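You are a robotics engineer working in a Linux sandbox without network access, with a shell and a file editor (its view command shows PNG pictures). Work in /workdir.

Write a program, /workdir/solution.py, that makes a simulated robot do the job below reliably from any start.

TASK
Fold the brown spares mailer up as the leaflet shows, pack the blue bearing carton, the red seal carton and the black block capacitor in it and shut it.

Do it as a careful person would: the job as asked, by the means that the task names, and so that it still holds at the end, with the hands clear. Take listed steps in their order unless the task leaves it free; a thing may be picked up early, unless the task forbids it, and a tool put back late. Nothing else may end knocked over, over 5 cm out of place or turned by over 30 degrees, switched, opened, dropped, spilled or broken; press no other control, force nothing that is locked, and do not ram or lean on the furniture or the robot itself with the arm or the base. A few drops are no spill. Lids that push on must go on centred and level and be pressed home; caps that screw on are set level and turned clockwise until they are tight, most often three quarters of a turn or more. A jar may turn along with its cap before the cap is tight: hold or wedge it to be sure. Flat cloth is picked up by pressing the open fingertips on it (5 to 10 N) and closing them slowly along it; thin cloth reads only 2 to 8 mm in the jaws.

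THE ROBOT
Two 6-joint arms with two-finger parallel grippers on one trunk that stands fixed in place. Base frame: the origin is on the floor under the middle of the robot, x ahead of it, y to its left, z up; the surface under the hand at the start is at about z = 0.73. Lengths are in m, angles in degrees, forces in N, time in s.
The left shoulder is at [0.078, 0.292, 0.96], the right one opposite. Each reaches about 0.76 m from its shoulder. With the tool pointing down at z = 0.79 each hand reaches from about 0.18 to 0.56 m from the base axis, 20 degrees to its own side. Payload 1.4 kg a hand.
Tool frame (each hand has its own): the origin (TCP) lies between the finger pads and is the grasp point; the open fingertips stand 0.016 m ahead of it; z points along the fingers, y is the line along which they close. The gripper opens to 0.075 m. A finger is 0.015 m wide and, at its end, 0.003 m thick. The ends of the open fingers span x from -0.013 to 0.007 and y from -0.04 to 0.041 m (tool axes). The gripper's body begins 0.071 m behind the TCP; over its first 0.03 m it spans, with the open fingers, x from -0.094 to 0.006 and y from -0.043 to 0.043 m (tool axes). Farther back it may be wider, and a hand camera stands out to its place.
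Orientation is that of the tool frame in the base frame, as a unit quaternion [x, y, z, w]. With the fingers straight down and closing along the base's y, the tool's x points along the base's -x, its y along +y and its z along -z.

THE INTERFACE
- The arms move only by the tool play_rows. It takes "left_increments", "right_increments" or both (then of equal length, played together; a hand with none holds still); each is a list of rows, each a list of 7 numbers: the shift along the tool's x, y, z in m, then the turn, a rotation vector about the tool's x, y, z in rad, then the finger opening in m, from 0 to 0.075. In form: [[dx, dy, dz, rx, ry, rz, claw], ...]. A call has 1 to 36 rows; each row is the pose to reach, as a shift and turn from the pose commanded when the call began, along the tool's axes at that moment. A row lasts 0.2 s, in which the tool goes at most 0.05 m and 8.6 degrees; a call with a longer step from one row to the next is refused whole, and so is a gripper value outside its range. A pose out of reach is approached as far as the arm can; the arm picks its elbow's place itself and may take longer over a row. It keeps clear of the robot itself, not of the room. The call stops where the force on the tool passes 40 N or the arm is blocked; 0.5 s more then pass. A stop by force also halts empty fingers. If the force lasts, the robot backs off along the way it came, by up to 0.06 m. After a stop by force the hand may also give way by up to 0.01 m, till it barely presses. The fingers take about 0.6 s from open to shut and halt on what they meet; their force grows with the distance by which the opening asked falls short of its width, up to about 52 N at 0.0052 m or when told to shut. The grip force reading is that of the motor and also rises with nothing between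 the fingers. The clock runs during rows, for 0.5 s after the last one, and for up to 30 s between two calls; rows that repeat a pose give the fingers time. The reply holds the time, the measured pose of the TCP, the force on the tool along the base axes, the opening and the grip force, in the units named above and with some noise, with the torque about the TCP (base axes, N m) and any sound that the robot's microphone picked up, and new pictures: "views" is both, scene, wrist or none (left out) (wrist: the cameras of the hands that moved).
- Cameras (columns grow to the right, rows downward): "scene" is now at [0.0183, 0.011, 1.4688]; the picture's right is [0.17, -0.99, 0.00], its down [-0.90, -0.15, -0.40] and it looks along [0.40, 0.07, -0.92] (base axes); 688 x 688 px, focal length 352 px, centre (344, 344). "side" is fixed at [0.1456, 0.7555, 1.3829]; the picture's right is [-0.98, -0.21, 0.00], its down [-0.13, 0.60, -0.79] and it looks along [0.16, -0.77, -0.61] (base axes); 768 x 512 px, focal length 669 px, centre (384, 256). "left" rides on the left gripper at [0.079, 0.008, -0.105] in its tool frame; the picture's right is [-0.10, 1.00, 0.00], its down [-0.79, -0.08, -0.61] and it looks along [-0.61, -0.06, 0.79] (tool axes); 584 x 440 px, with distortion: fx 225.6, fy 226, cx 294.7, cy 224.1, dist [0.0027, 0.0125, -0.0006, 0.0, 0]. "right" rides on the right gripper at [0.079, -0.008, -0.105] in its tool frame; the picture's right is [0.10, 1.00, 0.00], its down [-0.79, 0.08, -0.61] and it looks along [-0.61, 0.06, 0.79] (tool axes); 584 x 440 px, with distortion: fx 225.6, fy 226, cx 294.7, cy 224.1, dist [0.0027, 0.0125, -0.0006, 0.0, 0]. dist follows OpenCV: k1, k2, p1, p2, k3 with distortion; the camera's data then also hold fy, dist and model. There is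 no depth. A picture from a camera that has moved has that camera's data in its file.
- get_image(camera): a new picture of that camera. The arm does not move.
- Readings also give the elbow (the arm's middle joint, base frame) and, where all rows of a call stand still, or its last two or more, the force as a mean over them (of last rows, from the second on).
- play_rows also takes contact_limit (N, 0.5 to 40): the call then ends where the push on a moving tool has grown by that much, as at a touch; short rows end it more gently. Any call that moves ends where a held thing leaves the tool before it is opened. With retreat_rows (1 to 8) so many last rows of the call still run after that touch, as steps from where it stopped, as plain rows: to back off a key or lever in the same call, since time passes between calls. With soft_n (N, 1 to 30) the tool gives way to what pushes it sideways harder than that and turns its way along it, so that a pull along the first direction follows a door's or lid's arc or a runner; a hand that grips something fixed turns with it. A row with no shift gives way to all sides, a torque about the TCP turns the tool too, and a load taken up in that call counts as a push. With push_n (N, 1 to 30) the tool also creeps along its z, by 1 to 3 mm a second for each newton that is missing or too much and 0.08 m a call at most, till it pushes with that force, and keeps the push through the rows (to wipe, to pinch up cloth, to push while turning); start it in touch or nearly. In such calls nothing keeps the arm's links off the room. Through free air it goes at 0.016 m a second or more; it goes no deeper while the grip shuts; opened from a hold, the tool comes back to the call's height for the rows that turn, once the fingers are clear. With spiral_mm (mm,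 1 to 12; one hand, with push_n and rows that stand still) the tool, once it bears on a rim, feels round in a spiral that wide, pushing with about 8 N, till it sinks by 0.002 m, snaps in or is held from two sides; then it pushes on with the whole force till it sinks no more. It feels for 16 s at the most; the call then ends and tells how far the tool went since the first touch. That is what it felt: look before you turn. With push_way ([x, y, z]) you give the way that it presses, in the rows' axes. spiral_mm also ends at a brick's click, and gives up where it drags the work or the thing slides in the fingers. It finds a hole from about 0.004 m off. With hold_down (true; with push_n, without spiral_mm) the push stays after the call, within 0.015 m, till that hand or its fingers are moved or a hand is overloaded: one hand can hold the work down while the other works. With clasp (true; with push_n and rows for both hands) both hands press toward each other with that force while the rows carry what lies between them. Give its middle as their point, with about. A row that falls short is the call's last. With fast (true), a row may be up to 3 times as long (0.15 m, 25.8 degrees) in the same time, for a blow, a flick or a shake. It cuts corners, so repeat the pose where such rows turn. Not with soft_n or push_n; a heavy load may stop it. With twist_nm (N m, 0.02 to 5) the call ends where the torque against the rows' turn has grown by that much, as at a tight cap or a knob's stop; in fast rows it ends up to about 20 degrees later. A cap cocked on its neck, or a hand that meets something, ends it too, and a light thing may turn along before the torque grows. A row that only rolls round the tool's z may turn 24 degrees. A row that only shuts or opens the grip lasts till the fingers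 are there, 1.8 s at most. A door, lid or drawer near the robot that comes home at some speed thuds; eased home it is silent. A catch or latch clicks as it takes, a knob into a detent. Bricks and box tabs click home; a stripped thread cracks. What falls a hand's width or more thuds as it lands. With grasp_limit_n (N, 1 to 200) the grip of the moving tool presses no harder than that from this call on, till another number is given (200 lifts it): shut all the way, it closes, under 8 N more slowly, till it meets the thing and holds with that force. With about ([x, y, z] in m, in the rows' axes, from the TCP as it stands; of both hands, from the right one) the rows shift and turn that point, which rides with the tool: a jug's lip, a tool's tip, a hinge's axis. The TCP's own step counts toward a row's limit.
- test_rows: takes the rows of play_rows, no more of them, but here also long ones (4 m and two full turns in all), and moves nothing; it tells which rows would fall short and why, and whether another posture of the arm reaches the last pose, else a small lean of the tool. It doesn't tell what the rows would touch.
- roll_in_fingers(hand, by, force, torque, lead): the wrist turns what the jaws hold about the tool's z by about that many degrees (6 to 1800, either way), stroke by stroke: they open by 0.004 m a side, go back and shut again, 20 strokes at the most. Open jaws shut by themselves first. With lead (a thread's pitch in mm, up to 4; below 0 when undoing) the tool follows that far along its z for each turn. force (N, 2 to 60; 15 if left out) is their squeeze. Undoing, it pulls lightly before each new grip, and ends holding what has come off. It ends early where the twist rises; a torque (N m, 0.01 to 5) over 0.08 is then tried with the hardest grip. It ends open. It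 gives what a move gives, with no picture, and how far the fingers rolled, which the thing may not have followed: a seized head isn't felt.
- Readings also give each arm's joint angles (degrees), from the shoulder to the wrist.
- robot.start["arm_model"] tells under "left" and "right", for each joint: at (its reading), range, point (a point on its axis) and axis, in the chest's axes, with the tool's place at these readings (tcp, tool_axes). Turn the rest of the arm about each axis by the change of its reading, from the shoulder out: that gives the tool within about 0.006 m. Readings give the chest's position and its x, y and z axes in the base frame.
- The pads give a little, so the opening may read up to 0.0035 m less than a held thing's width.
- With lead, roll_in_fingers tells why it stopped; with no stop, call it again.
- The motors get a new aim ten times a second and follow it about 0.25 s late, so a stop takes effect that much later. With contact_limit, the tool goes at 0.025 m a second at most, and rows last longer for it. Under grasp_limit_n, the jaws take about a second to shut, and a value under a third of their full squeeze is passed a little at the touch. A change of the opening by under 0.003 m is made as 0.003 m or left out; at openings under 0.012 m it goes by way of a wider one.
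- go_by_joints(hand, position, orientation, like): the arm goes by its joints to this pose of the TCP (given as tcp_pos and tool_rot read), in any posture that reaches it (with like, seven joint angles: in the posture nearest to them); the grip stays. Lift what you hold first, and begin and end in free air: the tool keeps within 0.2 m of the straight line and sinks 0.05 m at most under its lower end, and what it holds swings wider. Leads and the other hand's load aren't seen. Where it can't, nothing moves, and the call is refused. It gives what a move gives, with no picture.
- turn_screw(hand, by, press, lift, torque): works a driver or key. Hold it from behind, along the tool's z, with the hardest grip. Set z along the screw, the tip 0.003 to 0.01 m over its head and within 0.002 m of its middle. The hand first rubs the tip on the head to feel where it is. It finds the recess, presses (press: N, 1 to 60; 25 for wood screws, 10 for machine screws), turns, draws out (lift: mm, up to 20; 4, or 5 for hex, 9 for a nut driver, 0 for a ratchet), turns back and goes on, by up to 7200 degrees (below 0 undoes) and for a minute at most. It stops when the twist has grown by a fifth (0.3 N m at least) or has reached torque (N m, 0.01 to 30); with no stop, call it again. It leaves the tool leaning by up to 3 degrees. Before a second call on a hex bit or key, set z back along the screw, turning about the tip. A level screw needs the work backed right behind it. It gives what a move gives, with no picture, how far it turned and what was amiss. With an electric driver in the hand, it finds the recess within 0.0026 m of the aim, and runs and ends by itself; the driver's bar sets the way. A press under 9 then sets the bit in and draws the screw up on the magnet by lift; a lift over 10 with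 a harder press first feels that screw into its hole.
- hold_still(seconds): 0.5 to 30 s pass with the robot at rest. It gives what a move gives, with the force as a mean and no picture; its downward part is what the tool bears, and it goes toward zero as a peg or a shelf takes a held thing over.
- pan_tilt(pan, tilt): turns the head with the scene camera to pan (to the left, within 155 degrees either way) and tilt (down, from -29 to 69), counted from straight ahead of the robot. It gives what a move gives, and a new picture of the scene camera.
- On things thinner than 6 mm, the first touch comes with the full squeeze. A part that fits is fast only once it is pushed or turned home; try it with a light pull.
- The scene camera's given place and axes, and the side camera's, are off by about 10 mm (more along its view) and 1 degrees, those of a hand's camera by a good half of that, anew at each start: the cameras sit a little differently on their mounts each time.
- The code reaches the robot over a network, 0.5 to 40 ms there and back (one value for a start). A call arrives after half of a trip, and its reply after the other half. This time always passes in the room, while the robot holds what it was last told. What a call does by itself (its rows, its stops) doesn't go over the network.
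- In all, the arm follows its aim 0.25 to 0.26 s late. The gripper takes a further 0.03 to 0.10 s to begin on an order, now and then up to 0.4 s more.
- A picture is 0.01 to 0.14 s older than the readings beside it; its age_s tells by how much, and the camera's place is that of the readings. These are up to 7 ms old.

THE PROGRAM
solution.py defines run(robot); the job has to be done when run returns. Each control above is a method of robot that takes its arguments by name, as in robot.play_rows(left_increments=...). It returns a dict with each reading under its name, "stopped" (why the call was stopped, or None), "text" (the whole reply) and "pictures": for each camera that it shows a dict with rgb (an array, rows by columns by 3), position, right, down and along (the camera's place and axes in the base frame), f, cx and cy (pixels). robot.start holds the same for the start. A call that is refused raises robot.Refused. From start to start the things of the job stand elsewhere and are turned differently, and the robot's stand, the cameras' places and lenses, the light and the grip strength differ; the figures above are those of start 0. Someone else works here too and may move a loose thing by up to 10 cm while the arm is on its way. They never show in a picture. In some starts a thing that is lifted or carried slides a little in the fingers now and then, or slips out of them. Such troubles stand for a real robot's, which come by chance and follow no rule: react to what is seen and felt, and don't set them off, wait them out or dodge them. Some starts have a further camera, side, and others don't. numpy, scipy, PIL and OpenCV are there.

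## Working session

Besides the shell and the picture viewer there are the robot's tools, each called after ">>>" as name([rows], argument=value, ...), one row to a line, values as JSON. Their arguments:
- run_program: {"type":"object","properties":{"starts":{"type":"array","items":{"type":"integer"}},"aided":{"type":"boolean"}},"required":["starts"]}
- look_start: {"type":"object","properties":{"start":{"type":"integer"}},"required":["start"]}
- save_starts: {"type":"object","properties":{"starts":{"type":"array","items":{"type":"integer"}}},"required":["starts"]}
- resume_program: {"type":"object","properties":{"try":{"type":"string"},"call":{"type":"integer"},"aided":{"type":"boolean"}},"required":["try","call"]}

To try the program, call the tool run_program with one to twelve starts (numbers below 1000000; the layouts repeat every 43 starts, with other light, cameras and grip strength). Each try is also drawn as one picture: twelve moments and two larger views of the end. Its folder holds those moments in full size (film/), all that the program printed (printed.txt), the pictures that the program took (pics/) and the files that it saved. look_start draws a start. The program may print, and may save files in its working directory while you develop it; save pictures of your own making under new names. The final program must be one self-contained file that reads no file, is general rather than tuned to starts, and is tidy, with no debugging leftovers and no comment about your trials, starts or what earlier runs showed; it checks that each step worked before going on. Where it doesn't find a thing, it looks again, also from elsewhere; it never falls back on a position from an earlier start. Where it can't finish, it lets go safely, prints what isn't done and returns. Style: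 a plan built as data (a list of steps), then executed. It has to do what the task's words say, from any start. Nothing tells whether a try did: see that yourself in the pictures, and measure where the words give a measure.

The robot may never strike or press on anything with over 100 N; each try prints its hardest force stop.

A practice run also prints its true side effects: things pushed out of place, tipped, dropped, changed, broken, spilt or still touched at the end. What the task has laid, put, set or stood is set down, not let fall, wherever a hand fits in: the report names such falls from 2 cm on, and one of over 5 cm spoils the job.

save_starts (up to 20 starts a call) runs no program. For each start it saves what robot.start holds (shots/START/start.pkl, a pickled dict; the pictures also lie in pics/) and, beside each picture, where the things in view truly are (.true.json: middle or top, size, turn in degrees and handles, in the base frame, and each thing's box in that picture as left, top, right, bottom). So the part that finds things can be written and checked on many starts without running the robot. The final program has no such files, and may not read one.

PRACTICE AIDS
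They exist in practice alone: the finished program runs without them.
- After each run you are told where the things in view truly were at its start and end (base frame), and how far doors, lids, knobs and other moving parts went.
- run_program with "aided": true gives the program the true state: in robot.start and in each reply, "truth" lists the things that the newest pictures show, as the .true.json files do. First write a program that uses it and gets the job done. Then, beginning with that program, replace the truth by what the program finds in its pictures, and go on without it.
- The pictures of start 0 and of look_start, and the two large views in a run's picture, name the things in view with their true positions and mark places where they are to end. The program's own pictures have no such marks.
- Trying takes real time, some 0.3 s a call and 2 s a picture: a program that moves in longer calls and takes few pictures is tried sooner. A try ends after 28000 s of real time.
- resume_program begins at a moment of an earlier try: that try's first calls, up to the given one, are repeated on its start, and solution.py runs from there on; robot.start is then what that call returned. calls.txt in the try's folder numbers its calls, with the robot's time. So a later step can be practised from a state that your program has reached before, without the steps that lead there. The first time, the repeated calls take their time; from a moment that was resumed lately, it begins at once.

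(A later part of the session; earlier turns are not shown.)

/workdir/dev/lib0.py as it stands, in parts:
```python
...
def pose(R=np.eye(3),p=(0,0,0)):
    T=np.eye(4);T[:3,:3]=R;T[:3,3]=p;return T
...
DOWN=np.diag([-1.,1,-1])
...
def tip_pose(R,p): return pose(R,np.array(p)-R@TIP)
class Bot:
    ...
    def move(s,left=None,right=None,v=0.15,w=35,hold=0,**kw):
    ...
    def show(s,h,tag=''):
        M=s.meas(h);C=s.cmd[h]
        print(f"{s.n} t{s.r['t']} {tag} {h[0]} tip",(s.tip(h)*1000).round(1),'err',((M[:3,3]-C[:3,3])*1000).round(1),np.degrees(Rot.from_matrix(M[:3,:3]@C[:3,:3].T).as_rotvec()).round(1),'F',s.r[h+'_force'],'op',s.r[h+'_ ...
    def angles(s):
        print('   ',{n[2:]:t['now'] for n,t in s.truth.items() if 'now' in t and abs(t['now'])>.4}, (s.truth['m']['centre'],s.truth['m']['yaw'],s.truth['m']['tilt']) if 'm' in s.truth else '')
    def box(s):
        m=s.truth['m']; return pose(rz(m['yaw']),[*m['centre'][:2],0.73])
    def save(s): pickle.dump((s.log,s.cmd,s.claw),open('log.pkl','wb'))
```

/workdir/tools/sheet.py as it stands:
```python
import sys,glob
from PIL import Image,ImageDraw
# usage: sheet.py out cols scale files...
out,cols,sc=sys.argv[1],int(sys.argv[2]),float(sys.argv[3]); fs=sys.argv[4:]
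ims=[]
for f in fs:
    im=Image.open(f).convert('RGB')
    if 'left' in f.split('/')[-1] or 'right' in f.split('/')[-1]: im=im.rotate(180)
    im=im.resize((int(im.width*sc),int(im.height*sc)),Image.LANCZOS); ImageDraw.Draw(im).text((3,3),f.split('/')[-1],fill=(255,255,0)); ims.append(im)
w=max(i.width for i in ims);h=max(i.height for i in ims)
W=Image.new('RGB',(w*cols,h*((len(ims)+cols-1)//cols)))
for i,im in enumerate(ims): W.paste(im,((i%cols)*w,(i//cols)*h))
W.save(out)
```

>>> run_program(starts=[9], aided=true)

```text
start 9: the program ran to its end; ended at 94 s after 82 calls; force stops 0; side effects: none; picture: runs/006_start9/film.png
truly, at the start (base frame, m): brown spares mailer middle [0.336, 0.01, 0.731], turned -105.0 degrees; blue bearing carton middle [0.563, 0.294, 0.738], turned -39.0 degrees; brown spares mailer inside top [0.34, 0.009, 0.733], turned -105.0 degrees; red seal carton middle [0.323, 0.327, 0.74], turned -53.0 degrees; black block capacitor middle [0.539, -0.209, 0.739], turned -169.0 degrees; brown spares mailer right front ear middle [0.229, -0.079, 0.731], turned to -0.0 degrees (shut 90.0, open 0.0); brown spares mailer front wall middle [0.256, 0.031, 0.731], turned to 0.0 degrees (shut 90.0, open 0.0); brown spares mailer right outer wall middle [0.305, -0.111, 0.731], turned to -0.0 degrees (shut 90.0, open 0.0); large former block middle [0.32, 0.54, 0.736], turned -8.0 degrees; brown spares mailer right wall top middle [0.296, -0.145, 0.731], turned to -0.0 degrees (shut 90.0, open 0.0); brown spares mailer right back ear middle [0.387, -0.12, 0.731], turned to 0.0 degrees (shut 90.0, open 0.0); brown spares mailer right inner wall middle [0.287, -0.178, 0.731], turned to -0.0 degrees (shut 90.0, open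 0.0); brown spares mailer back wall middle [0.417, -0.011, 0.731], turned to -0.0 degrees (shut 90.0, open 0.0); brown spares mailer left front ear middle [0.285, 0.139, 0.731], turned to -0.0 degrees (shut 90.0, open 0.0); small former block middle [0.33, 0.64, 0.736], turned 8.0 degrees; brown spares mailer left outer wall middle [0.367, 0.131, 0.731], turned to -0.0 degrees (shut 90.0, open 0.0)
truly, at the end (base frame, m): brown spares mailer middle [0.34, 0.014, 0.732], turned -105.0 degrees; blue bearing carton middle [0.563, 0.294, 0.738], turned -39.0 degrees; brown spares mailer inside top [0.344, 0.013, 0.733], turned -105.0 degrees; red seal carton middle [0.323, 0.327, 0.74], turned -53.0 degrees; black block capacitor middle [0.539, -0.209, 0.739], turned -169.0 degrees; brown spares mailer back wall middle [0.421, -0.007, 0.732], turned to 0.0 degrees (shut 90.0, open 0.0); brown spares mailer left outer wall middle [0.372, 0.135, 0.732], turned to 0.0 degrees (shut 90.0, open 0.0); brown spares mailer left back ear middle [0.448, 0.103, 0.732], turned to 0.0 degrees (shut 90.0, open 0.0); brown spares mailer front wall middle [0.26, 0.035, 0.732], turned to 0.0 degrees (shut 90.0, open 0.0); brown spares mailer left inner wall middle [0.389, 0.202, 0.732], turned to -0.0 degrees (shut 90.0, open 0.0); brown spares mailer left wall top middle [0.381, 0.169, 0.732], turned to -0.0 degrees (shut 90.0, open 0.0); brown spares mailer left front ear middle [0.29, 0.144, 0.732], turned to 0.0 degrees (shut 90.0, open 0.0); brown spares mailer left lid wing middle [0.526, 0.074, 0.732], turned to 0.0 degrees (shut 90.0, open 0.0); brown spares mailer lid middle [0.499, -0.027, 0.732], turned to -0.0 degrees (shut 90.0, open 0.0); brown spares mailer right outer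 wall middle [0.308, -0.107, 0.732], turned to -0.0 degrees (shut 90.0, open 0.0); brown spares mailer right back ear middle [0.391, -0.115, 0.732], turned to 0.0 degrees (shut 90.0, open 0.0)
truly, parts that move: brown spares mailer right front ear turns from 90 (shut) to 0 (open) degrees: -0 at the start, -0 to -0 on the way, 0 at the end; brown spares mailer front wall turns from 90 (shut) to 0 (open) degrees: 0 at the start, 0 to 0 on the way, 0 at the end; brown spares mailer right outer wall turns from 90 (shut) to 0 (open) degrees: -0 at the start, -0 to -0 on the way, -0 at the end; brown spares mailer right wall top turns from 90 (shut) to 0 (open) degrees: -0 at the start, -0 to -0 on the way, -0 at the end; brown spares mailer right back ear turns from 90 (shut) to 0 (open) degrees: 0 at the start, 0 to 0 on the way, 0 at the end; brown spares mailer right inner wall turns from 90 (shut) to 0 (open) degrees: -0 at the start, -0 to -0 on the way, -0 at the end; brown spares mailer back wall turns from 90 (shut) to 0 (open) degrees: -0 at the start, -0 to -0 on the way, 0 at the end; brown spares mailer left front ear turns from 90 (shut) to 0 (open) degrees: -0 at the start, -0 to -0 on the way, 0 at the end
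6   9.4 742. ] err [-1.4 -0.6  0. ] [-0.1  0.   0.2] F [-0.9, -0.6, -0.2] op 0.0
59 t68.9 9 r tip [335.7   9.8 739.6] err [-0.3 -0.2  0.6] [-0.1  0.   0.1] F [-0.7, -0.9, 0.2] op 0.0
60 t70.0 6 r tip [335.5  10.7 736.6] err [-0.5  0.7  0.6] [ 0.  -0.1  0.2] F [-0.1, -1.1, 0.3] op 0.0
61 t71.2 3 r tip [335.7  10.4 735.1] err [-0.3  0.4  2.1] [0.  0.  0.2] F [-0.5, -0.4, 4.0] op 0.0
62 t72.3 0 r tip [335.4  10.3 734.6] err [-0.6  0.3  4.6] [-0.1  0.1  0.2] F [-0.1, -1.0, 8.8] op 0.0
63 t73.5 -3 r tip [334.3  10.9 734.2] err [-1.6  0.9  7.2] [0.1 0.5 0.3] F [1.9, 0.0, 13.0] op 0.0
64 t74.6 -6 r tip [334.2  10.9 733.6] err [-1.6  0.8  9.6] [0.3 0.7 0.2] F [1.3, -1.8, 17.4] op 0.0
65 t75.8 -10 r tip [333.8  11.  733. ] err [-2.   0.9 13. ] [0.3 0.8 0.2] F [0.7, -2.6, 22.9] op 0.0
66 t76.9 -15 r tip [332.4   9.7 731.6] err [-3.2 -0.3 16.6] [0.1 1.3 0.2] F [2.0, -3.2, 28.6] op 0.0
67 t78.1 -20 r tip [330.2   7.9 727.9] err [-5.3 -2.  17.9] [-0.3  1.7  0.3] F [2.0, -2.2, 30.3] op 0.0
69 t79.3 -8 r tip [333.5  11.3 733.4] err [-2.2  1.2 11.4] [0.3 0.9 0.3] F [3.0, -1.4, 20.3] op 0.0
70 t80.4 x3 r tip [334.1  11.1 733.4] err [-4.6  1.  11.4] [0.2 1.1 0.3] F [0.2, -1.6, 18.4] op 0.0
71 t81.6 x6 r tip [334.8  10.9 733.1] err [-6.7  0.8 11.1] [0.2 1.8 0.2] F [0.0, -1.6, 20.2] op 0.0
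72 t82.7 x10 r tip [336.    9.6 733.8] err [-9.3 -0.5 11.8] [0.2 2.5 0. ] F [-1.1, -0.5, 17.0] op 0.0
73 t83.9 x15 r tip [336.5   9.6 733.8] err [-13.5  -0.4  11.8] [ 0.1  3.4 -0.1] F [-2.0, -1.7, 16.5] op 0.0
74 t85.0 x20 r tip [337.2   9.5 734.1] err [-17.6  -0.6  12.1] [ 0.2  4.4 -0.1] F [-3.3, -0.8, 15.4] op 0.0
75 t86.2 x30 r tip [338.    9.6 734.8] err [-26.2  -0.5  12.7] [ 0.2  6.3 -0.1] F [-5.8, 0.7, 13.2] op 0.0
76 t87.3 y3 r tip [337.7   9.9 734.9] err [-26.4  -3.1  12.8] [-0.   6.7 -0.1] F [-5.2, -1.1, 13.8] op 0.0
77 t88.5 y6 r tip [337.7  10.4 735.2] err [-26.4  -5.5  13.1] [-0.3  6.9 -0. ] F [-5.1, -2.1, 13.8] op 0.0
78 t89.6 y10 r tip [337.5  10.7 735.3] err [-26.6  -9.   13.2] [-1.1  6.9  0.2] F [-4.0, -3.1, 13.9] op 0.0
79 t90.7 y15 r tip [336.8  11.8 735.4] err [-27.2 -12.6  13.3] [-2.1  7.1  0.6] F [-4.9, -4.5, 15.2] op 0.0
80 t91.9 y20 r tip [336.6  12.2 736. ] err [-27.4 -16.9  13.8] [-3.1  7.3  0.7] F [-5.7, -4.4, 14.0] op 0.0
81 t93.0 y30 r tip [337.8  15.7 735.9] err [-26.3 -23.   13.7] [-4.7  7.   1.1] F [-4.0, -5.1, 11.8] op 0.0
82 t94.4  r tip [365.   41.1 829.3] err [-0.9  1.  -0.7] [0.2 0.5 0.3] F [-0.8, 0.7, 0.3] op 0.0
    {} ([0.34, 0.014, 0.732], -105.0, 0)
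```

View /tmp/r3.png

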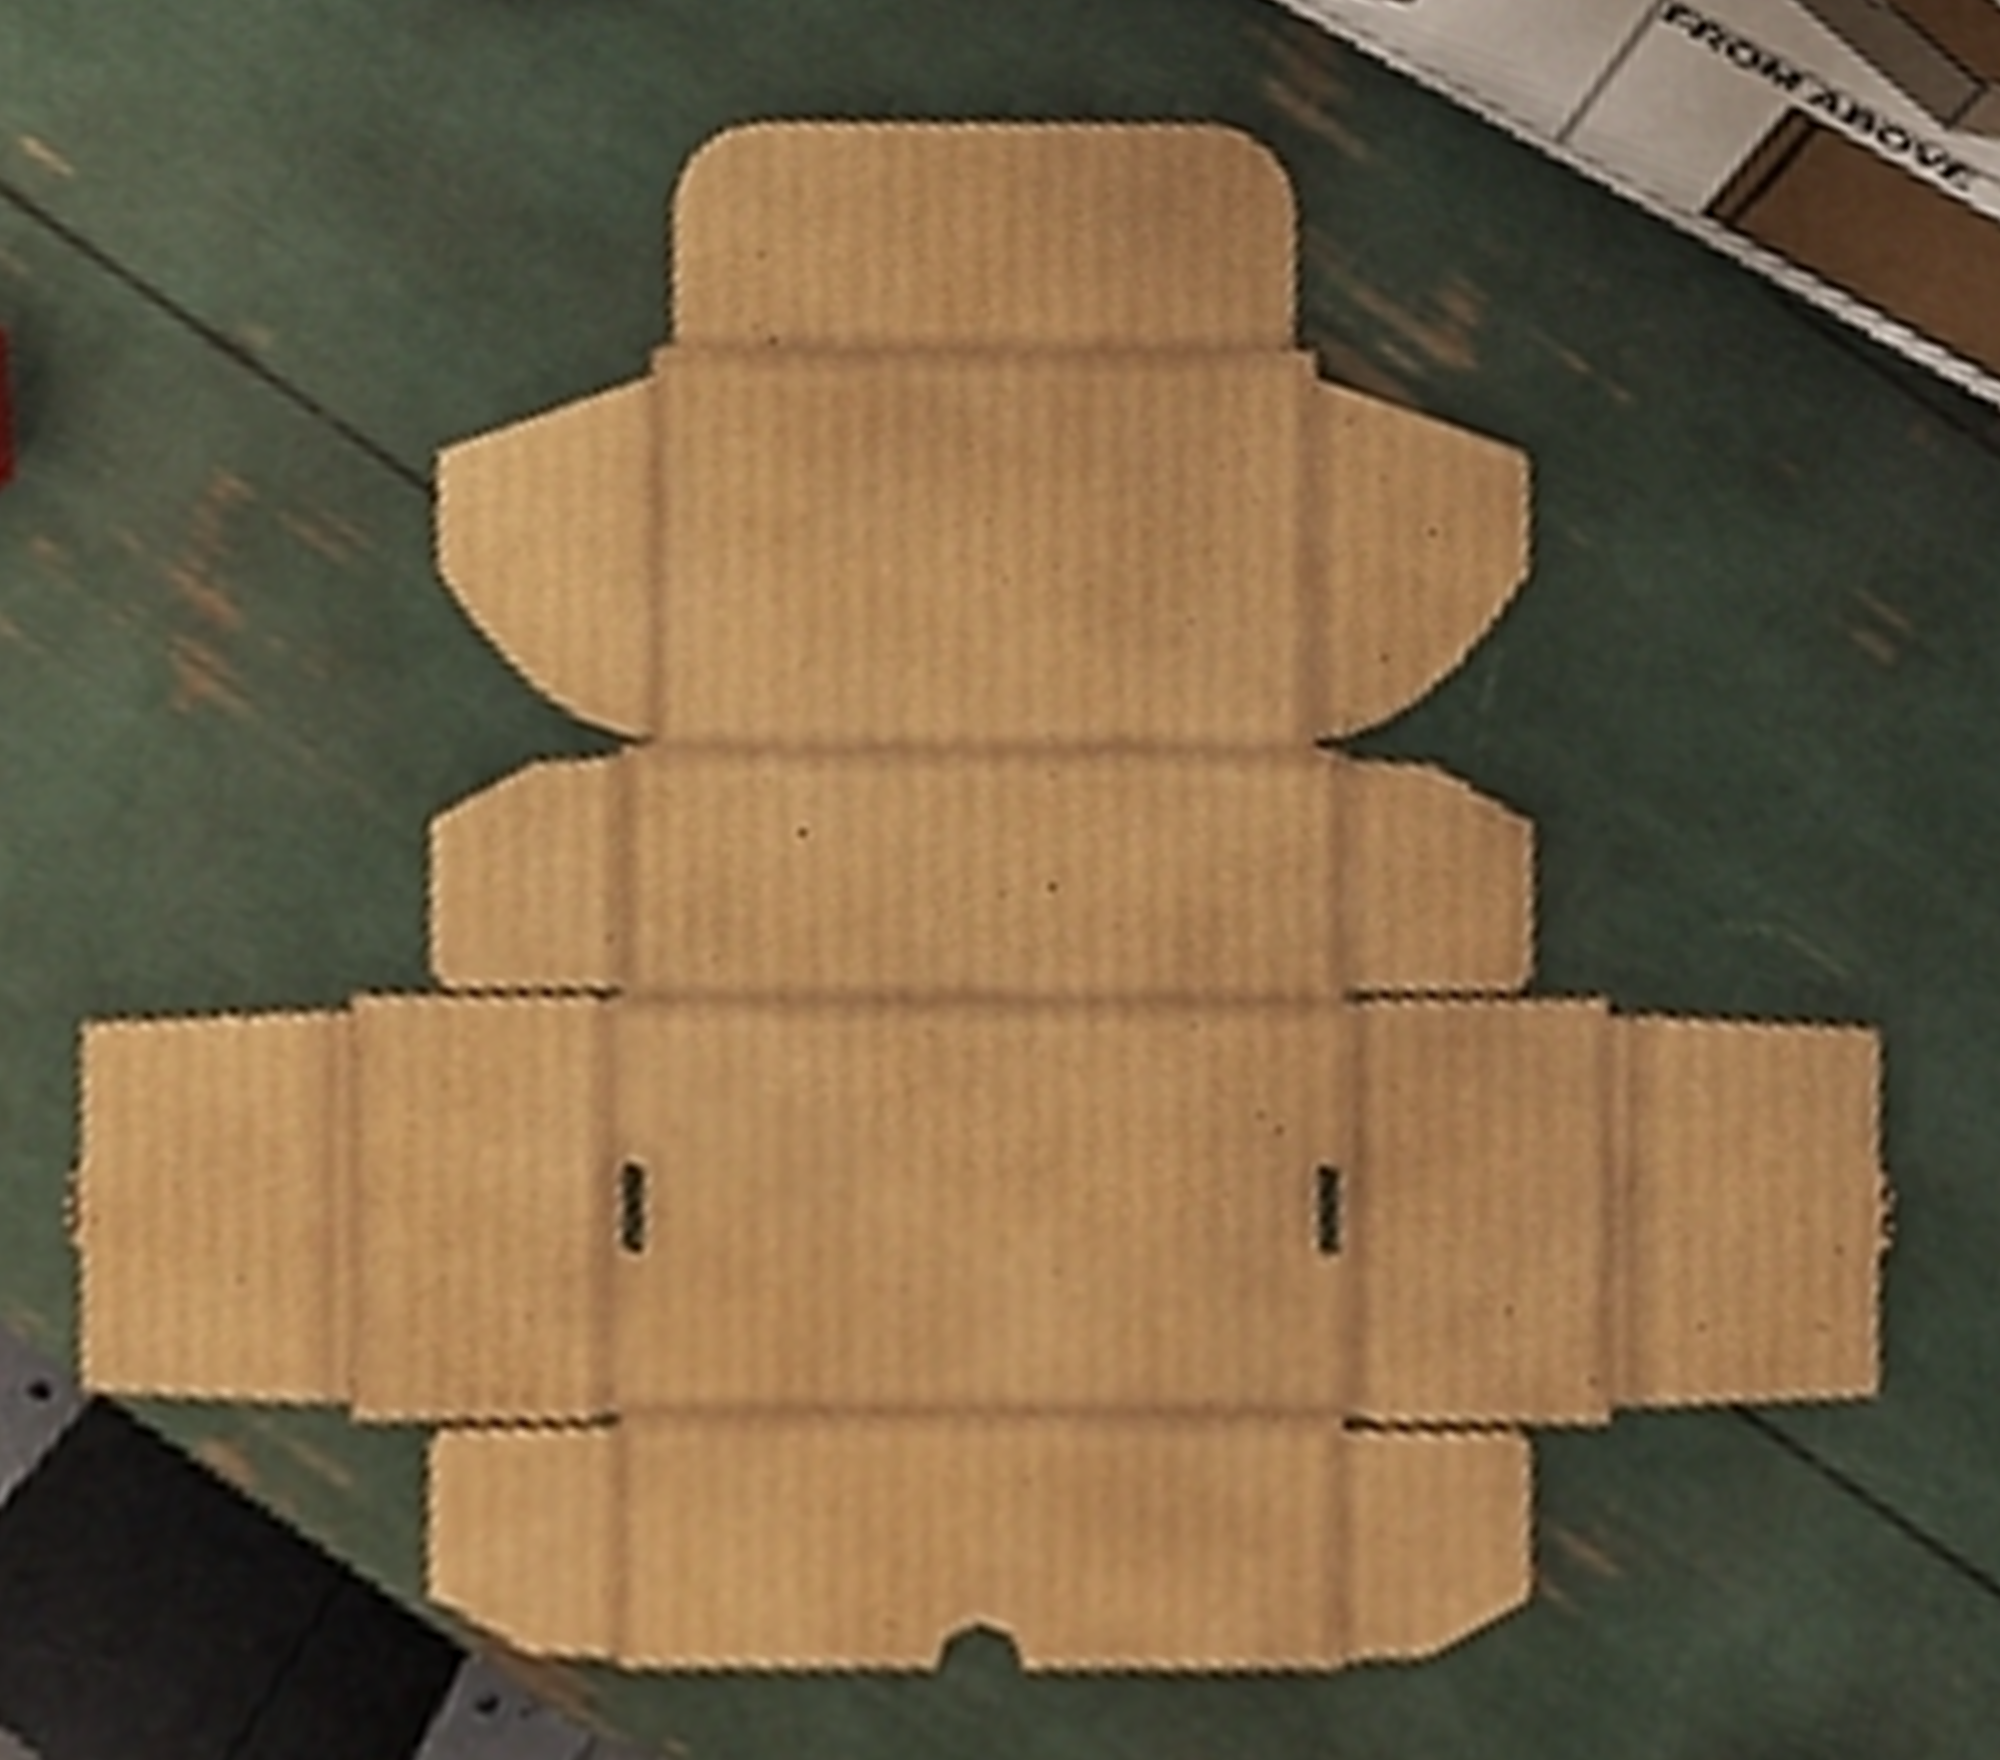

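```bash
cd /workdir; head -56 runs/006_start9/printed.txt | cut -c1-130
```

```text
2 t4.0  r tip [ 370.3 -185.1  792. ] err [-1.3  0.8  2. ] [-0.1 -0.2  0.3] F [-0.5, -0.5, -0.1] op 0.0
3 t4.9  r tip [ 371.9 -184.8  745. ] err [0.3 1.1 0. ] [-0.1 -0.2  0.2] F [-0.4, -0.2, 0.2] op 0.0
4 t6.1 12 r tip [ 371.3 -184.9  742.4] err [-0.3  1.   0.4] [-0.1 -0.2  0.2] F [0.2, -0.7, -1.0] op 0.0
5 t7.2 9 r tip [ 372.1 -185.   739.8] err [0.5 0.9 0.8] [ 0.  -0.3  0.1] F [-0.1, -0.5, 0.7] op 0.0
6 t8.4 6 r tip [ 372.2 -184.3  735.9] err [ 0.6  1.6 -0.1] [-0.1 -0.3  0.2] F [-0.3, -0.5, 0.1] op 0.0
7 t9.5 3 r tip [ 372.5 -185.3  732.6] err [ 0.9  0.6 -0.4] [-0.1 -0.3  0.1] F [-0.5, -0.1, 0.5] op 0.0
8 t10.7 0 r tip [ 371.5 -185.   729.9] err [-0.1  0.9 -0.1] [-0.1 -0.2  0.2] F [-1.8, 0.3, 1.2] op 0.0
9 t11.8 -3 r tip [ 371.3 -185.1  729.6] err [-0.3  0.8  2.6] [-0.1 -0.2  0.2] F [0.3, 0.0, 5.3] op 0.0
10 t13.0 -6 r tip [ 370.7 -184.4  729.1] err [-0.8  1.5  5.1] [-0.1 -0.1  0.3] F [-0.7, -0.4, 11.0] op 0.0
11 t14.1 -10 r tip [ 370.1 -184.6  728.3] err [-1.4  1.4  8.3] [-0.2  0.   0.3] F [2.7, -0.4, 22.7] op 0.0
12 t15.3 -15 r tip [ 367.3 -185.4  726.5] err [-3.9  0.6 11.5] [-0.5  0.9  0.3] F [1.3, -0.7, 29.9] op 0.0
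13 t16.4 -20 r tip [ 365.3 -186.4  723.7] err [-5.8 -0.4 13.7] [-0.3  1.4  0.3] F [1.3, -1.5, 34.2] op 0.0
15 t17.6 -8 r tip [ 370.5 -185.   728.7] err [-1.   0.9  6.7] [0.1 0.1 0.3] F [2.3, -0.7, 18.7] op 0.0
16 t18.8 x3 r tip [ 371.1 -185.3  728.7] err [-3.2  0.6  6.7] [-0.   0.7  0.1] F [0.0, 0.1, 16.9] op 0.0
17 t19.9 x6 r tip [ 371.4 -185.8  728.7] err [-5.7  0.2  6.7] [-0.2  1.3  0. ] F [1.1, -0.3, 21.2] op 0.0
18 t21.0 x10 r tip [ 371.9 -186.1  729. ] err [-9.  -0.1  7. ] [-0.3  2.1 -0. ] F [-1.7, -0.5, 15.0] op 0.0
19 t22.2 x15 r tip [ 372.5 -186.3  729.4] err [-13.2  -0.4   7.4] [-0.1  3.   0. ] F [-2.9, -0.8, 13.7] op 0.0
20 t23.3 x20 r tip [ 372.6 -186.4  729.7] err [-17.7  -0.5   7.7] [-0.1  4.1 -0.1] F [-3.3, -0.4, 15.0] op 0.0
21 t24.5 x30 r tip [ 373.4 -186.3  730.5] err [-26.4  -0.4   8.4] [-0.   6.2 -0.1] F [-4.9, 0.5, 12.8] op 0.0
22 t25.6 y3 r tip [ 372.9 -185.1  730.4] err [-26.8  -2.2   8.3] [-0.1  6.3  0.1] F [-4.5, -0.5, 11.0] op 0.0
23 t26.8 y6 r tip [ 372.8 -184.3  730.6] err [-26.9  -4.2   8.5] [-0.7  6.5  0.3] F [-5.5, -2.5, 13.6] op 0.0
24 t27.9 y10 r tip [ 372.9 -183.8  730.8] err [-26.8  -7.5   8.7] [-1.4  6.5  0.6] F [-5.4, -2.7, 10.6] op 0.0
25 t29.1 y15 r tip [ 372.8 -183.   730.8] err [-26.9 -11.4   8.7] [-2.4  6.5  0.8] F [-5.1, -3.1, 9.7] op 0.0
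26 t30.2 y20 r tip [ 372.5 -182.7  731. ] err [-27.2 -15.8   8.9] [-3.4  6.5  1.1] F [-4.5, -4.6, 10.1] op 0.0
27 t31.4 y30 r tip [ 372.4 -181.8  731.3] err [-27.4 -24.2   9.1] [-5.9  6.3  1.7] F [-4.2, -6.9, 8.2] op 0.0
28 t32.7  r tip [ 402.  -157.6  829.9] err [ 0.4 -1.6 -0.1] [-0.5 -0.2  0.3] F [1.0, 0.6, -0.4] op 0.0
    {} ([0.336, 0.01, 0.731], -105.0, 0)
29 t34.9  l tip [465.9 161.9 788. ] err [ 1.1  0.1 -2. ] [-0.3 -0.2 -0.1] F [-2.0, 0.2, 0.7] op 0.0
30 t35.8  l tip [464.6 162.2 744.9] err [-0.1  0.4 -0.1] [-0.3  0.  -0.1] F [-0.1, -0.4, 0.7] op 0.0
31 t37.0 12 l tip [464.  162.2 742.9] err [-0.7  0.4  0.9] [-0.3  0.1 -0.1] F [-1.0, 0.4, -0.2] op 0.0
32 t38.1 9 l tip [464.5 161.8 740.1] err [-0.2  0.   1.1] [-0.3  0.1 -0.1] F [-0.5, 0.4, 0.2] op 0.0
33 t39.3 6 l tip [464.1 161.6 737. ] err [-0.6 -0.2  1. ] [-0.3  0.1 -0.1] F [-1.2, -0.3, 0.4] op 0.0
34 t40.4 3 l tip [464.5 161.2 733.6] err [-0.2 -0.6  0.6] [-0.3  0.  -0.1] F [0.2, 0.7, 0.3] op 0.0
35 t41.6 0 l tip [463.4 160.9 730.7] err [-1.3 -0.9  0.7] [-0.3  0.1 -0.1] F [0.0, 0.0, -0.1] op 0.0
36 t42.7 -3 l tip [463.2 161.1 729.7] err [-1.4 -0.7  2.7] [-0.3  0.2 -0.1] F [0.4, 0.3, 3.8] op 0.0
37 t43.9 -6 l tip [463.6 161.2 729.1] err [-1.  -0.6  5.1] [-0.2  0.5 -0.1] F [-1.4, 0.7, 8.2] op 0.0
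38 t45.0 -10 l tip [463.  161.  728.4] err [-1.6 -0.8  8.4] [-0.2  0.5 -0.1] F [0.3, 0.2, 11.2] op 0.0
39 t46.2 -15 l tip [463.  161.9 727.3] err [-1.5  0.1 12.3] [-0.2  0.6  0. ] F [1.6, 0.5, 18.6] op 0.0
40 t47.3 -20 l tip [461.9 162.3 725.8] err [-2.5  0.4 15.8] [-0.1  0.9 -0. ] F [2.4, 0.7, 25.2] op 0.0
42 t48.5 -8 l tip [463.1 161.  729. ] err [-1.5 -0.8  7. ] [-0.3  0.2 -0.1] F [1.5, -0.7, 9.8] op 0.0
43 t49.7 x3 l tip [463.7 161.4 728.8] err [-3.8 -0.4  6.8] [-0.2  0.8  0. ] F [-0.1, 0.0, 9.8] op 0.0
44 t50.8 x6 l tip [464.4 163.  728.8] err [-5.9  1.1  6.8] [0.  1.5 0.1] F [-2.0, 1.1, 7.7] op 0.0
45 t52.0 x10 l tip [464.6 163.2 728.7] err [-9.5  1.3  6.7] [0.1 2.2 0.2] F [-2.3, 0.2, 7.1] op 0.0
46 t53.1 x15 l tip [464.9 163.2 728.4] err [-13.8   1.2   6.4] [0.3 3.4 0.2] F [-3.1, -0.2, 8.4] op 0.0
47 t54.3 x20 l tip [465.4 163.5 728.4] err [-18.1   1.5   6.4] [0.2 4.4 0.2] F [-4.4, -0.4, 7.3] op 0.0
48 t55.4 x30 l tip [468.  163.8 728.7] err [-25.    1.8   6.6] [0.3 6.2 0.2] F [-4.6, -0.6, 4.0] op 0.0
49 t56.5 y3 l tip [468.9 164.4 728.7] err [-24.1  -0.4   6.6] [-0.3  6.2  0.3] F [-2.6, -2.2, 6.4] op 0.0
50 t57.7 y6 l tip [469.  164.8 728.8] err [-24.1  -2.8   6.7] [-0.9  5.8  0.5] F [-1.2, -2.6, 6.3] op 0.0
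51 t58.8 y10 l tip [469.2 165.4 729.1] err [-23.9  -6.    7. ] [-1.6  5.8  0.6] F [-2.2, -3.7, 4.8] op 0.0
52 t60.0 y15 l tip [469.7 166.6 729. ] err [-23.4  -9.5   6.9] [-2.9  5.8  0.8] F [-3.3, -5.1, 6.5] op 0.0
53 t61.1 y20 l tip [470.4 168.3 729.2] err [-22.7 -12.7   7.1] [-3.3  5.6  0.9] F [-2.9, -4.4, 5.6] op 0.0
54 t62.3 y30 l tip [475.6 177.  729.2] err [-17.8 -13.8   7.1] [-3.8  4.7  0.9] F [-1.5, -5.1, 5.1] op 0.0
55 t63.6  l tip [495.8 189.6 830. ] err [ 1.2 -2.2  0. ] [-0.5  0.2  0.2] F [-0.7, -0.5, -0.8] op 0.0
    {} ([0.336, 0.01, 0.731], -105.0, 0)
56 t65.6  r tip [335.    9.6 789.5] err [-1.1 -0.4 -0.5] [ 0.1 -0.2  0.3] F [-1.3, -1.0, 0.4] op 0.0
57 t66.6  r tip [334.4  10.1 745.1] err [-1.6  0.1  0.1] [ 0.1 -0.1  0.2] F [-0.3, 0.0, -0.7] op 0.0
```

```bash
cd /workdir; cat > dev/kin.py <<'E'
import numpy as np
SIGN={'left':1,'right':-1}
LO=np.array([-148,-88,2,-88,2,-118.]);HI=np.array([173,118,175,88,178,118.])
def ik(h,T):
    s=SIGN[h]; x,z=T[:3,0],T[:3,2]
    W=T[:3,3]-0.1663*z-0.0442*x
    d=W-np.array([0.06,0.3*s,0.96]); a=np.arctan2(d[1],d[0])
    e=np.array([np.cos(a),np.sin(a),0]); n=np.array([-np.sin(a),np.cos(a),0])
    u=np.array([z@e,z[2]]); u/=np.linalg.norm(u)+1e-12
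    r,k=np.hypot(d[0],d[1])-0.02-0.0739*u[0],d[2]-0.0739*u[1]
    L=np.hypot(r,k); A,B=0.264,0.2523
    c=(L*L-A*A-B*B)/(2*A*B); el=np.arccos(np.clip(c,-1,1))
    q2=np.arctan2(r,k)-np.arctan2(B*np.sin(el),A+B*np.cos(el))
    q3=np.degrees(el)+13.76
    q4=(np.degrees(np.arctan2(u[0],u[1]))%360)-np.degrees(q2)-q3
    q5=90+s*np.degrees(np.arcsin(np.clip(z@n,-1,1)))*-1
    a5=np.cross(n,z); a5/=np.linalg.norm(a5)+1e-12
    q6=np.degrees(np.arctan2(np.cross(a5,x)@z,a5@x))
    return np.array([-s*np.degrees(a),np.degrees(q2),q3,q4,q5,-s*q6]),L
E
python3 - <<'E'
import sys,pickle; sys.path.insert(0,'/workdir/dev')
from lib0 import *; from kin import *
for h,p,q,j in [('right',[0.6594, -0.0592, 1.0197],[0.001, 0.768, 0.002, 0.641],[28.4, 39.1, 0.0, 77.8, -15.2, 117.8, 5.7]),('left',[0.3989, 0.0004, 1.0223],[0.577, 0.58, -0.408, 0.406],[25.0, 11.0, 0.0, 104.5, 14.8, 31.5, -35.6]),('right',[0.3484, -0.1023, 0.9501],[0.697, 0.717, 0.001, 0.001],[28.0, 12.5, 0.0, 97.5, 69.9, 90.0, 116.4]),('left',[0.2779, 0.1831, 1.0169],[0.002, 1.0, -0.004, -0.001],[23.8, 3.5, 0.0, 92.6, 83.8, 89.6, 23.6])]:
    print(ik(h,pose(Rot.from_quat(q).as_matrix(),p)),j)
E
```

```text
(array([ 28.4422,  39.0865,  77.7417, -15.1613,  62.1588,   5.7616]), np.float64(0.4379347771747611)) [28.4, 39.1, 0.0, 77.8, -15.2, 117.8, 5.7]
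(array([ 24.9835,  11.0788, 104.3791,  14.8916, 148.5492, -35.6429]), np.float64(0.36319692488863253)) [25.0, 11.0, 0.0, 104.5, 14.8, 31.5, -35.6]
(array([ 27.9616,  12.3417,  97.6983,  69.8159,  89.926 , 116.3408]), np.float64(0.3839514994069935)) [28.0, 12.5, 0.0, 97.5, 69.9, 90.0, 116.4]
(array([23.8   ,  3.6187, 92.5035, 83.7985, 90.4658, 23.5711]), np.float64(0.3991927460299127)) [23.8, 3.5, 0.0, 92.6, 83.8, 89.6, 23.6]
```

```bash
cd /workdir; sed -i 's/,-1,1)))\*-1/,-1,1)))/' dev/kin.py; cat >> dev/lib0.py <<'E'
def unit(v): v=np.array(v,float); return v/np.linalg.norm(v)
def frame(z,x):
    z=unit(z); x=np.array(x,float); x=unit(x-z*(x@z)); return np.column_stack([x,np.cross(z,x),z])
def sind(a): return np.sin(np.radians(a))
def cosd(a): return np.cos(np.radians(a))
def tp(B,p,z,x): return B@tip_pose(frame(z,x),np.array(p)/1e3)
E
cat > dev/e2.py <<'E'
def run(robot):
    b=Bot(robot); B=b.box()
    b.move(left=(tip_pose(DOWN,[.3,.25,.9]),0.075),right=(tip_pose(DOWN,[.3,-.25,.9]),0.0),views='scene')
    dn=(0,0,-1)
    z=(-sind(35),0,-cosd(35)); x=(0,-1,0)
    b.move(left=tp(B,(-50,0,60),dn,(-1,0,0)),right=tp(B,(245,0,50),z,x),views='both')
    b.move(left=tp(B,(-50,0,-4),dn,(-1,0,0)),right=tp(B,(245,0,8),z,x),v=.05,views='both'); b.show('left')
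    for zz in (4,2,0,-1):
        b.move(right=tp(B,(245,0,zz),z,x),hold=2); b.show('right',zz)
    for xx in (235,225,215,205,195):
        b.move(right=tp(B,(xx,0,0),z,x),hold=2,v=.03,views='wrist'); b.show('right',xx); b.angles()
    for xx,zz in ((195,3),(195,6),(195,10),(195,15),(190,25),(180,35)):
        b.move(right=tp(B,(xx,0,zz),z,x),hold=2,v=.03,views='both'); b.show('right',(xx,zz)); b.angles()
    b.save()
E
cat dev/lib0.py dev/e2.py > solution.py
```

```text
(no output)
```

>>> run_program(starts=[9], aided=true)

```text
start 9: the program ran to its end; ended at 26 s after 18 calls; force stops 0; side effects: none; picture: runs/007_start9/film.png
truly, at the start (base frame, m): brown spares mailer middle [0.336, 0.01, 0.731], turned -105.0 degrees; blue bearing carton middle [0.563, 0.294, 0.738], turned -39.0 degrees; brown spares mailer inside top [0.34, 0.009, 0.733], turned -105.0 degrees; red seal carton middle [0.323, 0.327, 0.74], turned -53.0 degrees; black block capacitor middle [0.539, -0.209, 0.739], turned -169.0 degrees; brown spares mailer right front ear middle [0.229, -0.079, 0.731], turned to -0.0 degrees (shut 90.0, open 0.0); brown spares mailer front wall middle [0.256, 0.031, 0.731], turned to 0.0 degrees (shut 90.0, open 0.0); brown spares mailer right outer wall middle [0.305, -0.111, 0.731], turned to -0.0 degrees (shut 90.0, open 0.0); large former block middle [0.32, 0.54, 0.736], turned -8.0 degrees; brown spares mailer right wall top middle [0.296, -0.145, 0.731], turned to -0.0 degrees (shut 90.0, open 0.0); brown spares mailer right back ear middle [0.387, -0.12, 0.731], turned to 0.0 degrees (shut 90.0, open 0.0); brown spares mailer right inner wall middle [0.287, -0.178, 0.731], turned to -0.0 degrees (shut 90.0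, open 0.0); brown spares mailer back wall middle [0.417, -0.011, 0.731], turned to -0.0 degrees (shut 90.0, open 0.0); brown spares mailer left front ear middle [0.285, 0.139, 0.731], turned to -0.0 degrees (shut 90.0, open 0.0); small former block middle [0.33, 0.64, 0.736], turned 8.0 degrees; brown spares mailer left outer wall middle [0.367, 0.131, 0.731], turned to -0.0 degrees (shut 90.0, open 0.0)
truly, at the end (base frame, m): brown spares mailer middle [0.336, 0.01, 0.731], turned -105.0 degrees; blue bearing carton middle [0.563, 0.294, 0.738], turned -39.0 degrees; brown spares mailer inside top [0.34, 0.009, 0.733], turned -105.0 degrees; red seal carton middle [0.323, 0.327, 0.74], turned -53.0 degrees; black block capacitor middle [0.539, -0.209, 0.739], turned -169.0 degrees; brown spares mailer left outer wall middle [0.367, 0.131, 0.731], turned to -0.0 degrees (shut 90.0, open 0.0); brown spares mailer right inner wall middle [0.287, -0.178, 0.731], turned to -0.0 degrees (shut 90.0, open 0.0); brown spares mailer right wall top middle [0.296, -0.145, 0.731], turned to -0.0 degrees (shut 90.0, open 0.0); brown spares mailer right outer wall middle [0.305, -0.111, 0.731], turned to -0.0 degrees (shut 90.0, open 0.0); brown spares mailer left back ear middle [0.443, 0.098, 0.731], turned to 0.0 degrees (shut 90.0, open 0.0); brown spares mailer left front ear middle [0.285, 0.139, 0.731], turned to -0.0 degrees (shut 90.0, open 0.0); brown spares mailer left wall top middle [0.376, 0.165, 0.731], turned to -0.0 degrees (shut 90.0, open 0.0); brown spares mailer back wall middle [0.417, -0.011, 0.731], turned to -0.0 degrees (shut 90.0, open 0.0); brown spares mailer front wall middle [0.256, 0.031, 0.731], turned to 0.0 degrees (shut 90.0, open 0.0);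 brown spares mailer right front ear middle [0.229, -0.079, 0.731], turned to -0.0 degrees (shut 90.0, open 0.0); brown spares mailer left inner wall middle [0.385, 0.197, 0.731], turned to -0.0 degrees (shut 90.0, open 0.0)
truly, parts that move: brown spares mailer right front ear turns from 90 (shut) to 0 (open) degrees: -0 at the start, -0 to -0 on the way, -0 at the end; brown spares mailer front wall turns from 90 (shut) to 0 (open) degrees: 0 at the start, 0 to 0 on the way, 0 at the end; brown spares mailer right outer wall turns from 90 (shut) to 0 (open) degrees: -0 at the start, -0 to -0 on the way, -0 at the end; brown spares mailer right wall top turns from 90 (shut) to 0 (open) degrees: -0 at the start, -0 to -0 on the way, -0 at the end; brown spares mailer right back ear turns from 90 (shut) to 0 (open) degrees: 0 at the start, 0 to 0 on the way, 0 at the end; brown spares mailer right inner wall turns from 90 (shut) to 0 (open) degrees: -0 at the start, -0 to -0 on the way, -0 at the end; brown spares mailer back wall turns from 90 (shut) to 0 (open) degrees: -0 at the start, -0 to -0 on the way, -0 at the end; brown spares mailer left front ear turns from 90 (shut) to 0 (open) degrees: -0 at the start, -0 to -0 on the way, -0 at the end
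3 t7.3  l tip [348.2  59.7 764.6] err [-0.7  1.4 38.6] [0.  0.2 0.2] F [-0.7, 1.0, 0.8] op 0.0749
4 t8.1 4 r tip [ 271.6 -227.5  766.5] err [-0.9 -0.8 32.5] [-0.1  0.4 -0.1] F [2.1, -2.2, 5.7] op 0.0
5 t9.2 2 r tip [ 271.6 -227.5  766.5] err [-0.9 -0.8 34.5] [-0.1  0.4 -0.1] F [1.8, -1.9, 5.7] op 0.0
6 t10.4 0 r tip [ 271.6 -227.5  766.5] err [-0.9 -0.8 36.5] [-0.1  0.4 -0.1] F [1.9, -2.0, 4.6] op 0.0
7 t11.5 -1 r tip [ 271.6 -227.5  766.5] err [-0.9 -0.8 37.5] [-0.1  0.4 -0.1] F [2.5, -2.4, 4.5] op 0.0
8 t12.9 235 r tip [ 274.4 -214.5  765.7] err [-0.7  2.5 35.7] [0.1 0.2 0.2] F [0.9, 0.4, -0.7] op 0.0
    {} ([0.336, 0.01, 0.731], -105.0, 0)
9 t14.2 225 r tip [ 276.3 -205.2  767.2] err [-1.4  2.1 37.2] [0.2 0.1 0.2] F [0.8, -0.4, -0.8] op 0.0
    {} ([0.336, 0.01, 0.731], -105.0, 0)
10 t15.6 215 r tip [ 279.2 -194.8  767. ] err [-1.1  2.8 37. ] [0.2 0.2 0.2] F [0.2, -0.8, 0.5] op 0.0
    {} ([0.336, 0.01, 0.731], -105.0, 0)
11 t16.9 205 r tip [ 282.6 -186.4  767.2] err [-0.3  1.6 37.2] [0.2 0.1 0.3] F [-0.9, -0.2, 0.0] op 0.0
    {} ([0.336, 0.01, 0.731], -105.0, 0)
12 t18.3 195 r tip [ 284.5 -177.   766.8] err [-1.   1.3 36.8] [0.2 0.2 0.2] F [0.4, -0.3, 0.0] op 0.0
    {} ([0.336, 0.01, 0.731], -105.0, 0)
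13 t19.5 (195, 3) r tip [ 285.4 -176.4  769.4] err [-0.1  1.8 36.4] [0.3 0.  0.2] F [-0.3, -0.3, -0.8] op 0.0
    {} ([0.336, 0.01, 0.731], -105.0, 0)
14 t20.7 (195, 6) r tip [ 285.1 -176.7  772.5] err [-0.4  1.6 36.5] [0.2 0.1 0.2] F [0.6, 0.1, 0.0] op 0.0
    {} ([0.336, 0.01, 0.731], -105.0, 0)
15 t21.9 (195, 10) r tip [ 285.4 -176.6  776.7] err [-0.1  1.7 36.7] [0.2 0.1 0.1] F [0.4, 0.5, 0.5] op 0.0
    {} ([0.336, 0.01, 0.731], -105.0, 0)
16 t23.0 (195, 15) r tip [ 285.5 -177.4  781.6] err [ 0.   0.9 36.6] [0.2 0.1 0.1] F [-0.7, -0.1, 0.0] op 0.0
    {} ([0.336, 0.01, 0.731], -105.0, 0)
17 t24.4 (190, 25) r tip [ 286.9 -172.   791.2] err [ 0.2  1.5 36.2] [0.2 0.  0.3] F [1.4, -0.3, -0.2] op 0.0
    {} ([0.336, 0.01, 0.731], -105.0, 0)
18 t26.0 (180, 35) r tip [ 289.8 -161.8  802. ] err [ 0.5  2.  37. ] [0.2 0.  0.3] F [-0.1, -0.1, -0.6] op 0.0
    {} ([0.336, 0.01, 0.731], -105.0, 0)
```

```bash
cd /workdir; python3 - <<'E'
import pickle
L=pickle.load(open('runs/007_start9/log.pkl','rb'))[0]
for n,kw,r,c in L[:4]:
    print(n,len(kw.get('right_increments',[])),{k:v for k,v in r.items() if k not in('text','truth') and not any(s in k for s in('chest','torque','elbow','force','head'))}); print(c['left'][:3,3],c['right'][:3,3])
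print(L[2][2]['text'])
E
python3 tools/sheet.py /tmp/a.png 3 1 runs/007_start9/pics/00[2-3]*.png
```

```text
play_rows 9 {'stopped': None, 't': 2.4, 'left_tcp_pos': [0.2996, 0.2493, 0.9161], 'left_tool_rot': [0.001, 1.0, -0.002, -0.001], 'left_opening': 0.0749, 'left_joint angles': [10.0, 5.5, 0.0, 113.6, 61.0, 89.8, 9.9], 'right_tcp_pos': [0.3006, -0.2493, 0.9165], 'right_tool_rot': [0.003, 1.0, -0.002, 0.002], 'right_opening': 0.0, 'right_joint angles': [10.2, 5.4, 0.0, 113.5, 61.0, 90.3, 10.4], "left joints allow a turn about the tool's z of": [130.0, -110.0], "right joints allow a turn about the tool's z of": [110.0, -130.0]}
[0.3   0.25  0.916] [ 0.3   -0.25   0.916]
play_rows 15 {'stopped': None, 't': 6.1, 'left_tcp_pos': [0.3491, 0.0582, 0.8077], 'left_tool_rot': [0.792, 0.61, -0.001, -0.001], 'left_opening': 0.0749, 'left_joint angles': [45.6, 36.7, 0.0, 96.4, 47.0, 89.9, -59.2], 'right_tcp_pos': [0.2696, -0.2364, 0.7918], 'right_tool_rot': [0.125, 0.946, 0.297, 0.038], 'right_opening': 0.0, 'right_joint angles': [-9.9, 15.5, 0.0, 145.6, 15.4, 55.3, 6.2], "left joints allow a turn about the tool's z of": [50.0, -180.0], "right joints allow a turn about the tool's z of": [120.0, -10.0]}
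[0.34894095 0.05829629 0.806     ] [ 0.27021409 -0.23551634  0.79310643]
play_rows 7 {'stopped': None, 't': 7.3, 'left_tcp_pos': [0.3482, 0.0597, 0.7806], 'left_tool_rot': [0.792, 0.61, -0.001, -0.001], 'left_opening': 0.0749, 'left_joint angles': [45.5, 39.6, 0.0, 98.6, 41.9, 89.9, -59.2], 'right_tcp_pos': [0.2693, -0.2363, 0.7796], 'right_tool_rot': [0.126, 0.946, 0.297, 0.036], 'right_opening': 0.0, 'right_joint angles': [-9.8, 18.7, 0.0, 145.9, 12.1, 55.4, 6.3], 'right hand out of reach, approached as far as the arm can': "row 3 (row 3: the arm would meet the robot's body; short by 0.004 m and 0.0 degrees)", "left joints allow a turn about the tool's z of": [50.0, -180.0], "right joints allow a turn about the tool's z of": [120.0, 0.0]}
[0.34894095 0.05829629 0.742     ] [ 0.27021409 -0.23551634  0.75110643]
play_rows 3 {'stopped': None, 't': 8.1, 'left_tcp_pos': [0.348, 0.0598, 0.7806], 'left_tool_rot': [0.792, 0.61, -0.001, -0.001], 'left_opening': 0.0749, 'left_joint angles': [45.5, 39.6, 0.0, 98.6, 42.0, 89.9, -59.2], 'right_tcp_pos': [0.2693, -0.2363, 0.7796], 'right_tool_rot': [0.126, 0.946, 0.297, 0.036], 'right_opening': 0.0, 'right_joint angles': [-9.8, 18.7, 0.0, 145.9, 12.1, 55.4, 6.3], 'right hand out of reach, approached as far as the arm can': "row 1 (row 1: the arm would meet the robot's body; short by 0.005 m and 0.0 degrees)", "right joints allow a turn about the tool's z of": [120.0, 0.0]}
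[0.34894095 0.05829629 0.742     ] [ 0.27021409 -0.23551634  0.74710643]
t: 7.3
left_tcp_pos: [0.3482, 0.0597, 0.7806]
left_tool_rot: [0.792, 0.61, -0.001, -0.001]
left_force: [-0.7, 1.0, 0.8]
left_torque: [-0.01, 0.01, 0.02]
left_opening: 0.0749
left_finger_force: 0.0
left_joint angles: [45.5, 39.6, 0.0, 98.6, 41.9, 89.9, -59.2]
left_elbow: [0.192, 0.1659, 1.1629]
right_tcp_pos: [0.2693, -0.2363, 0.7796]
right_tool_rot: [0.126, 0.946, 0.297, 0.036]
right_force: [2.3, -4.3, 6.6]
right_torque: [-0.06, 0.89, 0.54]
right_opening: 0.0
right_finger_force: 38.9
right_joint angles: [-9.8, 18.7, 0.0, 145.9, 12.1, 55.4, 6.3]
right_elbow: [0.163, -0.3178, 1.2101]
right hand out of reach, approached as far as the arm can: row 3 (row 3: the arm would meet the robot's body; short by 0.004 m and 0.0 degrees)
left joints allow a turn about the tool's z of: [50.0, -180.0]
right joints allow a turn about the tool's z of: [120.0, 0.0]
chest position: [-0.0001, 0.0, 0.9602]
chest axes: [[1.0, 0.0, 0.0], [0.0, 1.0, 0.0], [0.0, 0.0, 1.0]]
head pan, tilt: [8.7, 53.9]
```

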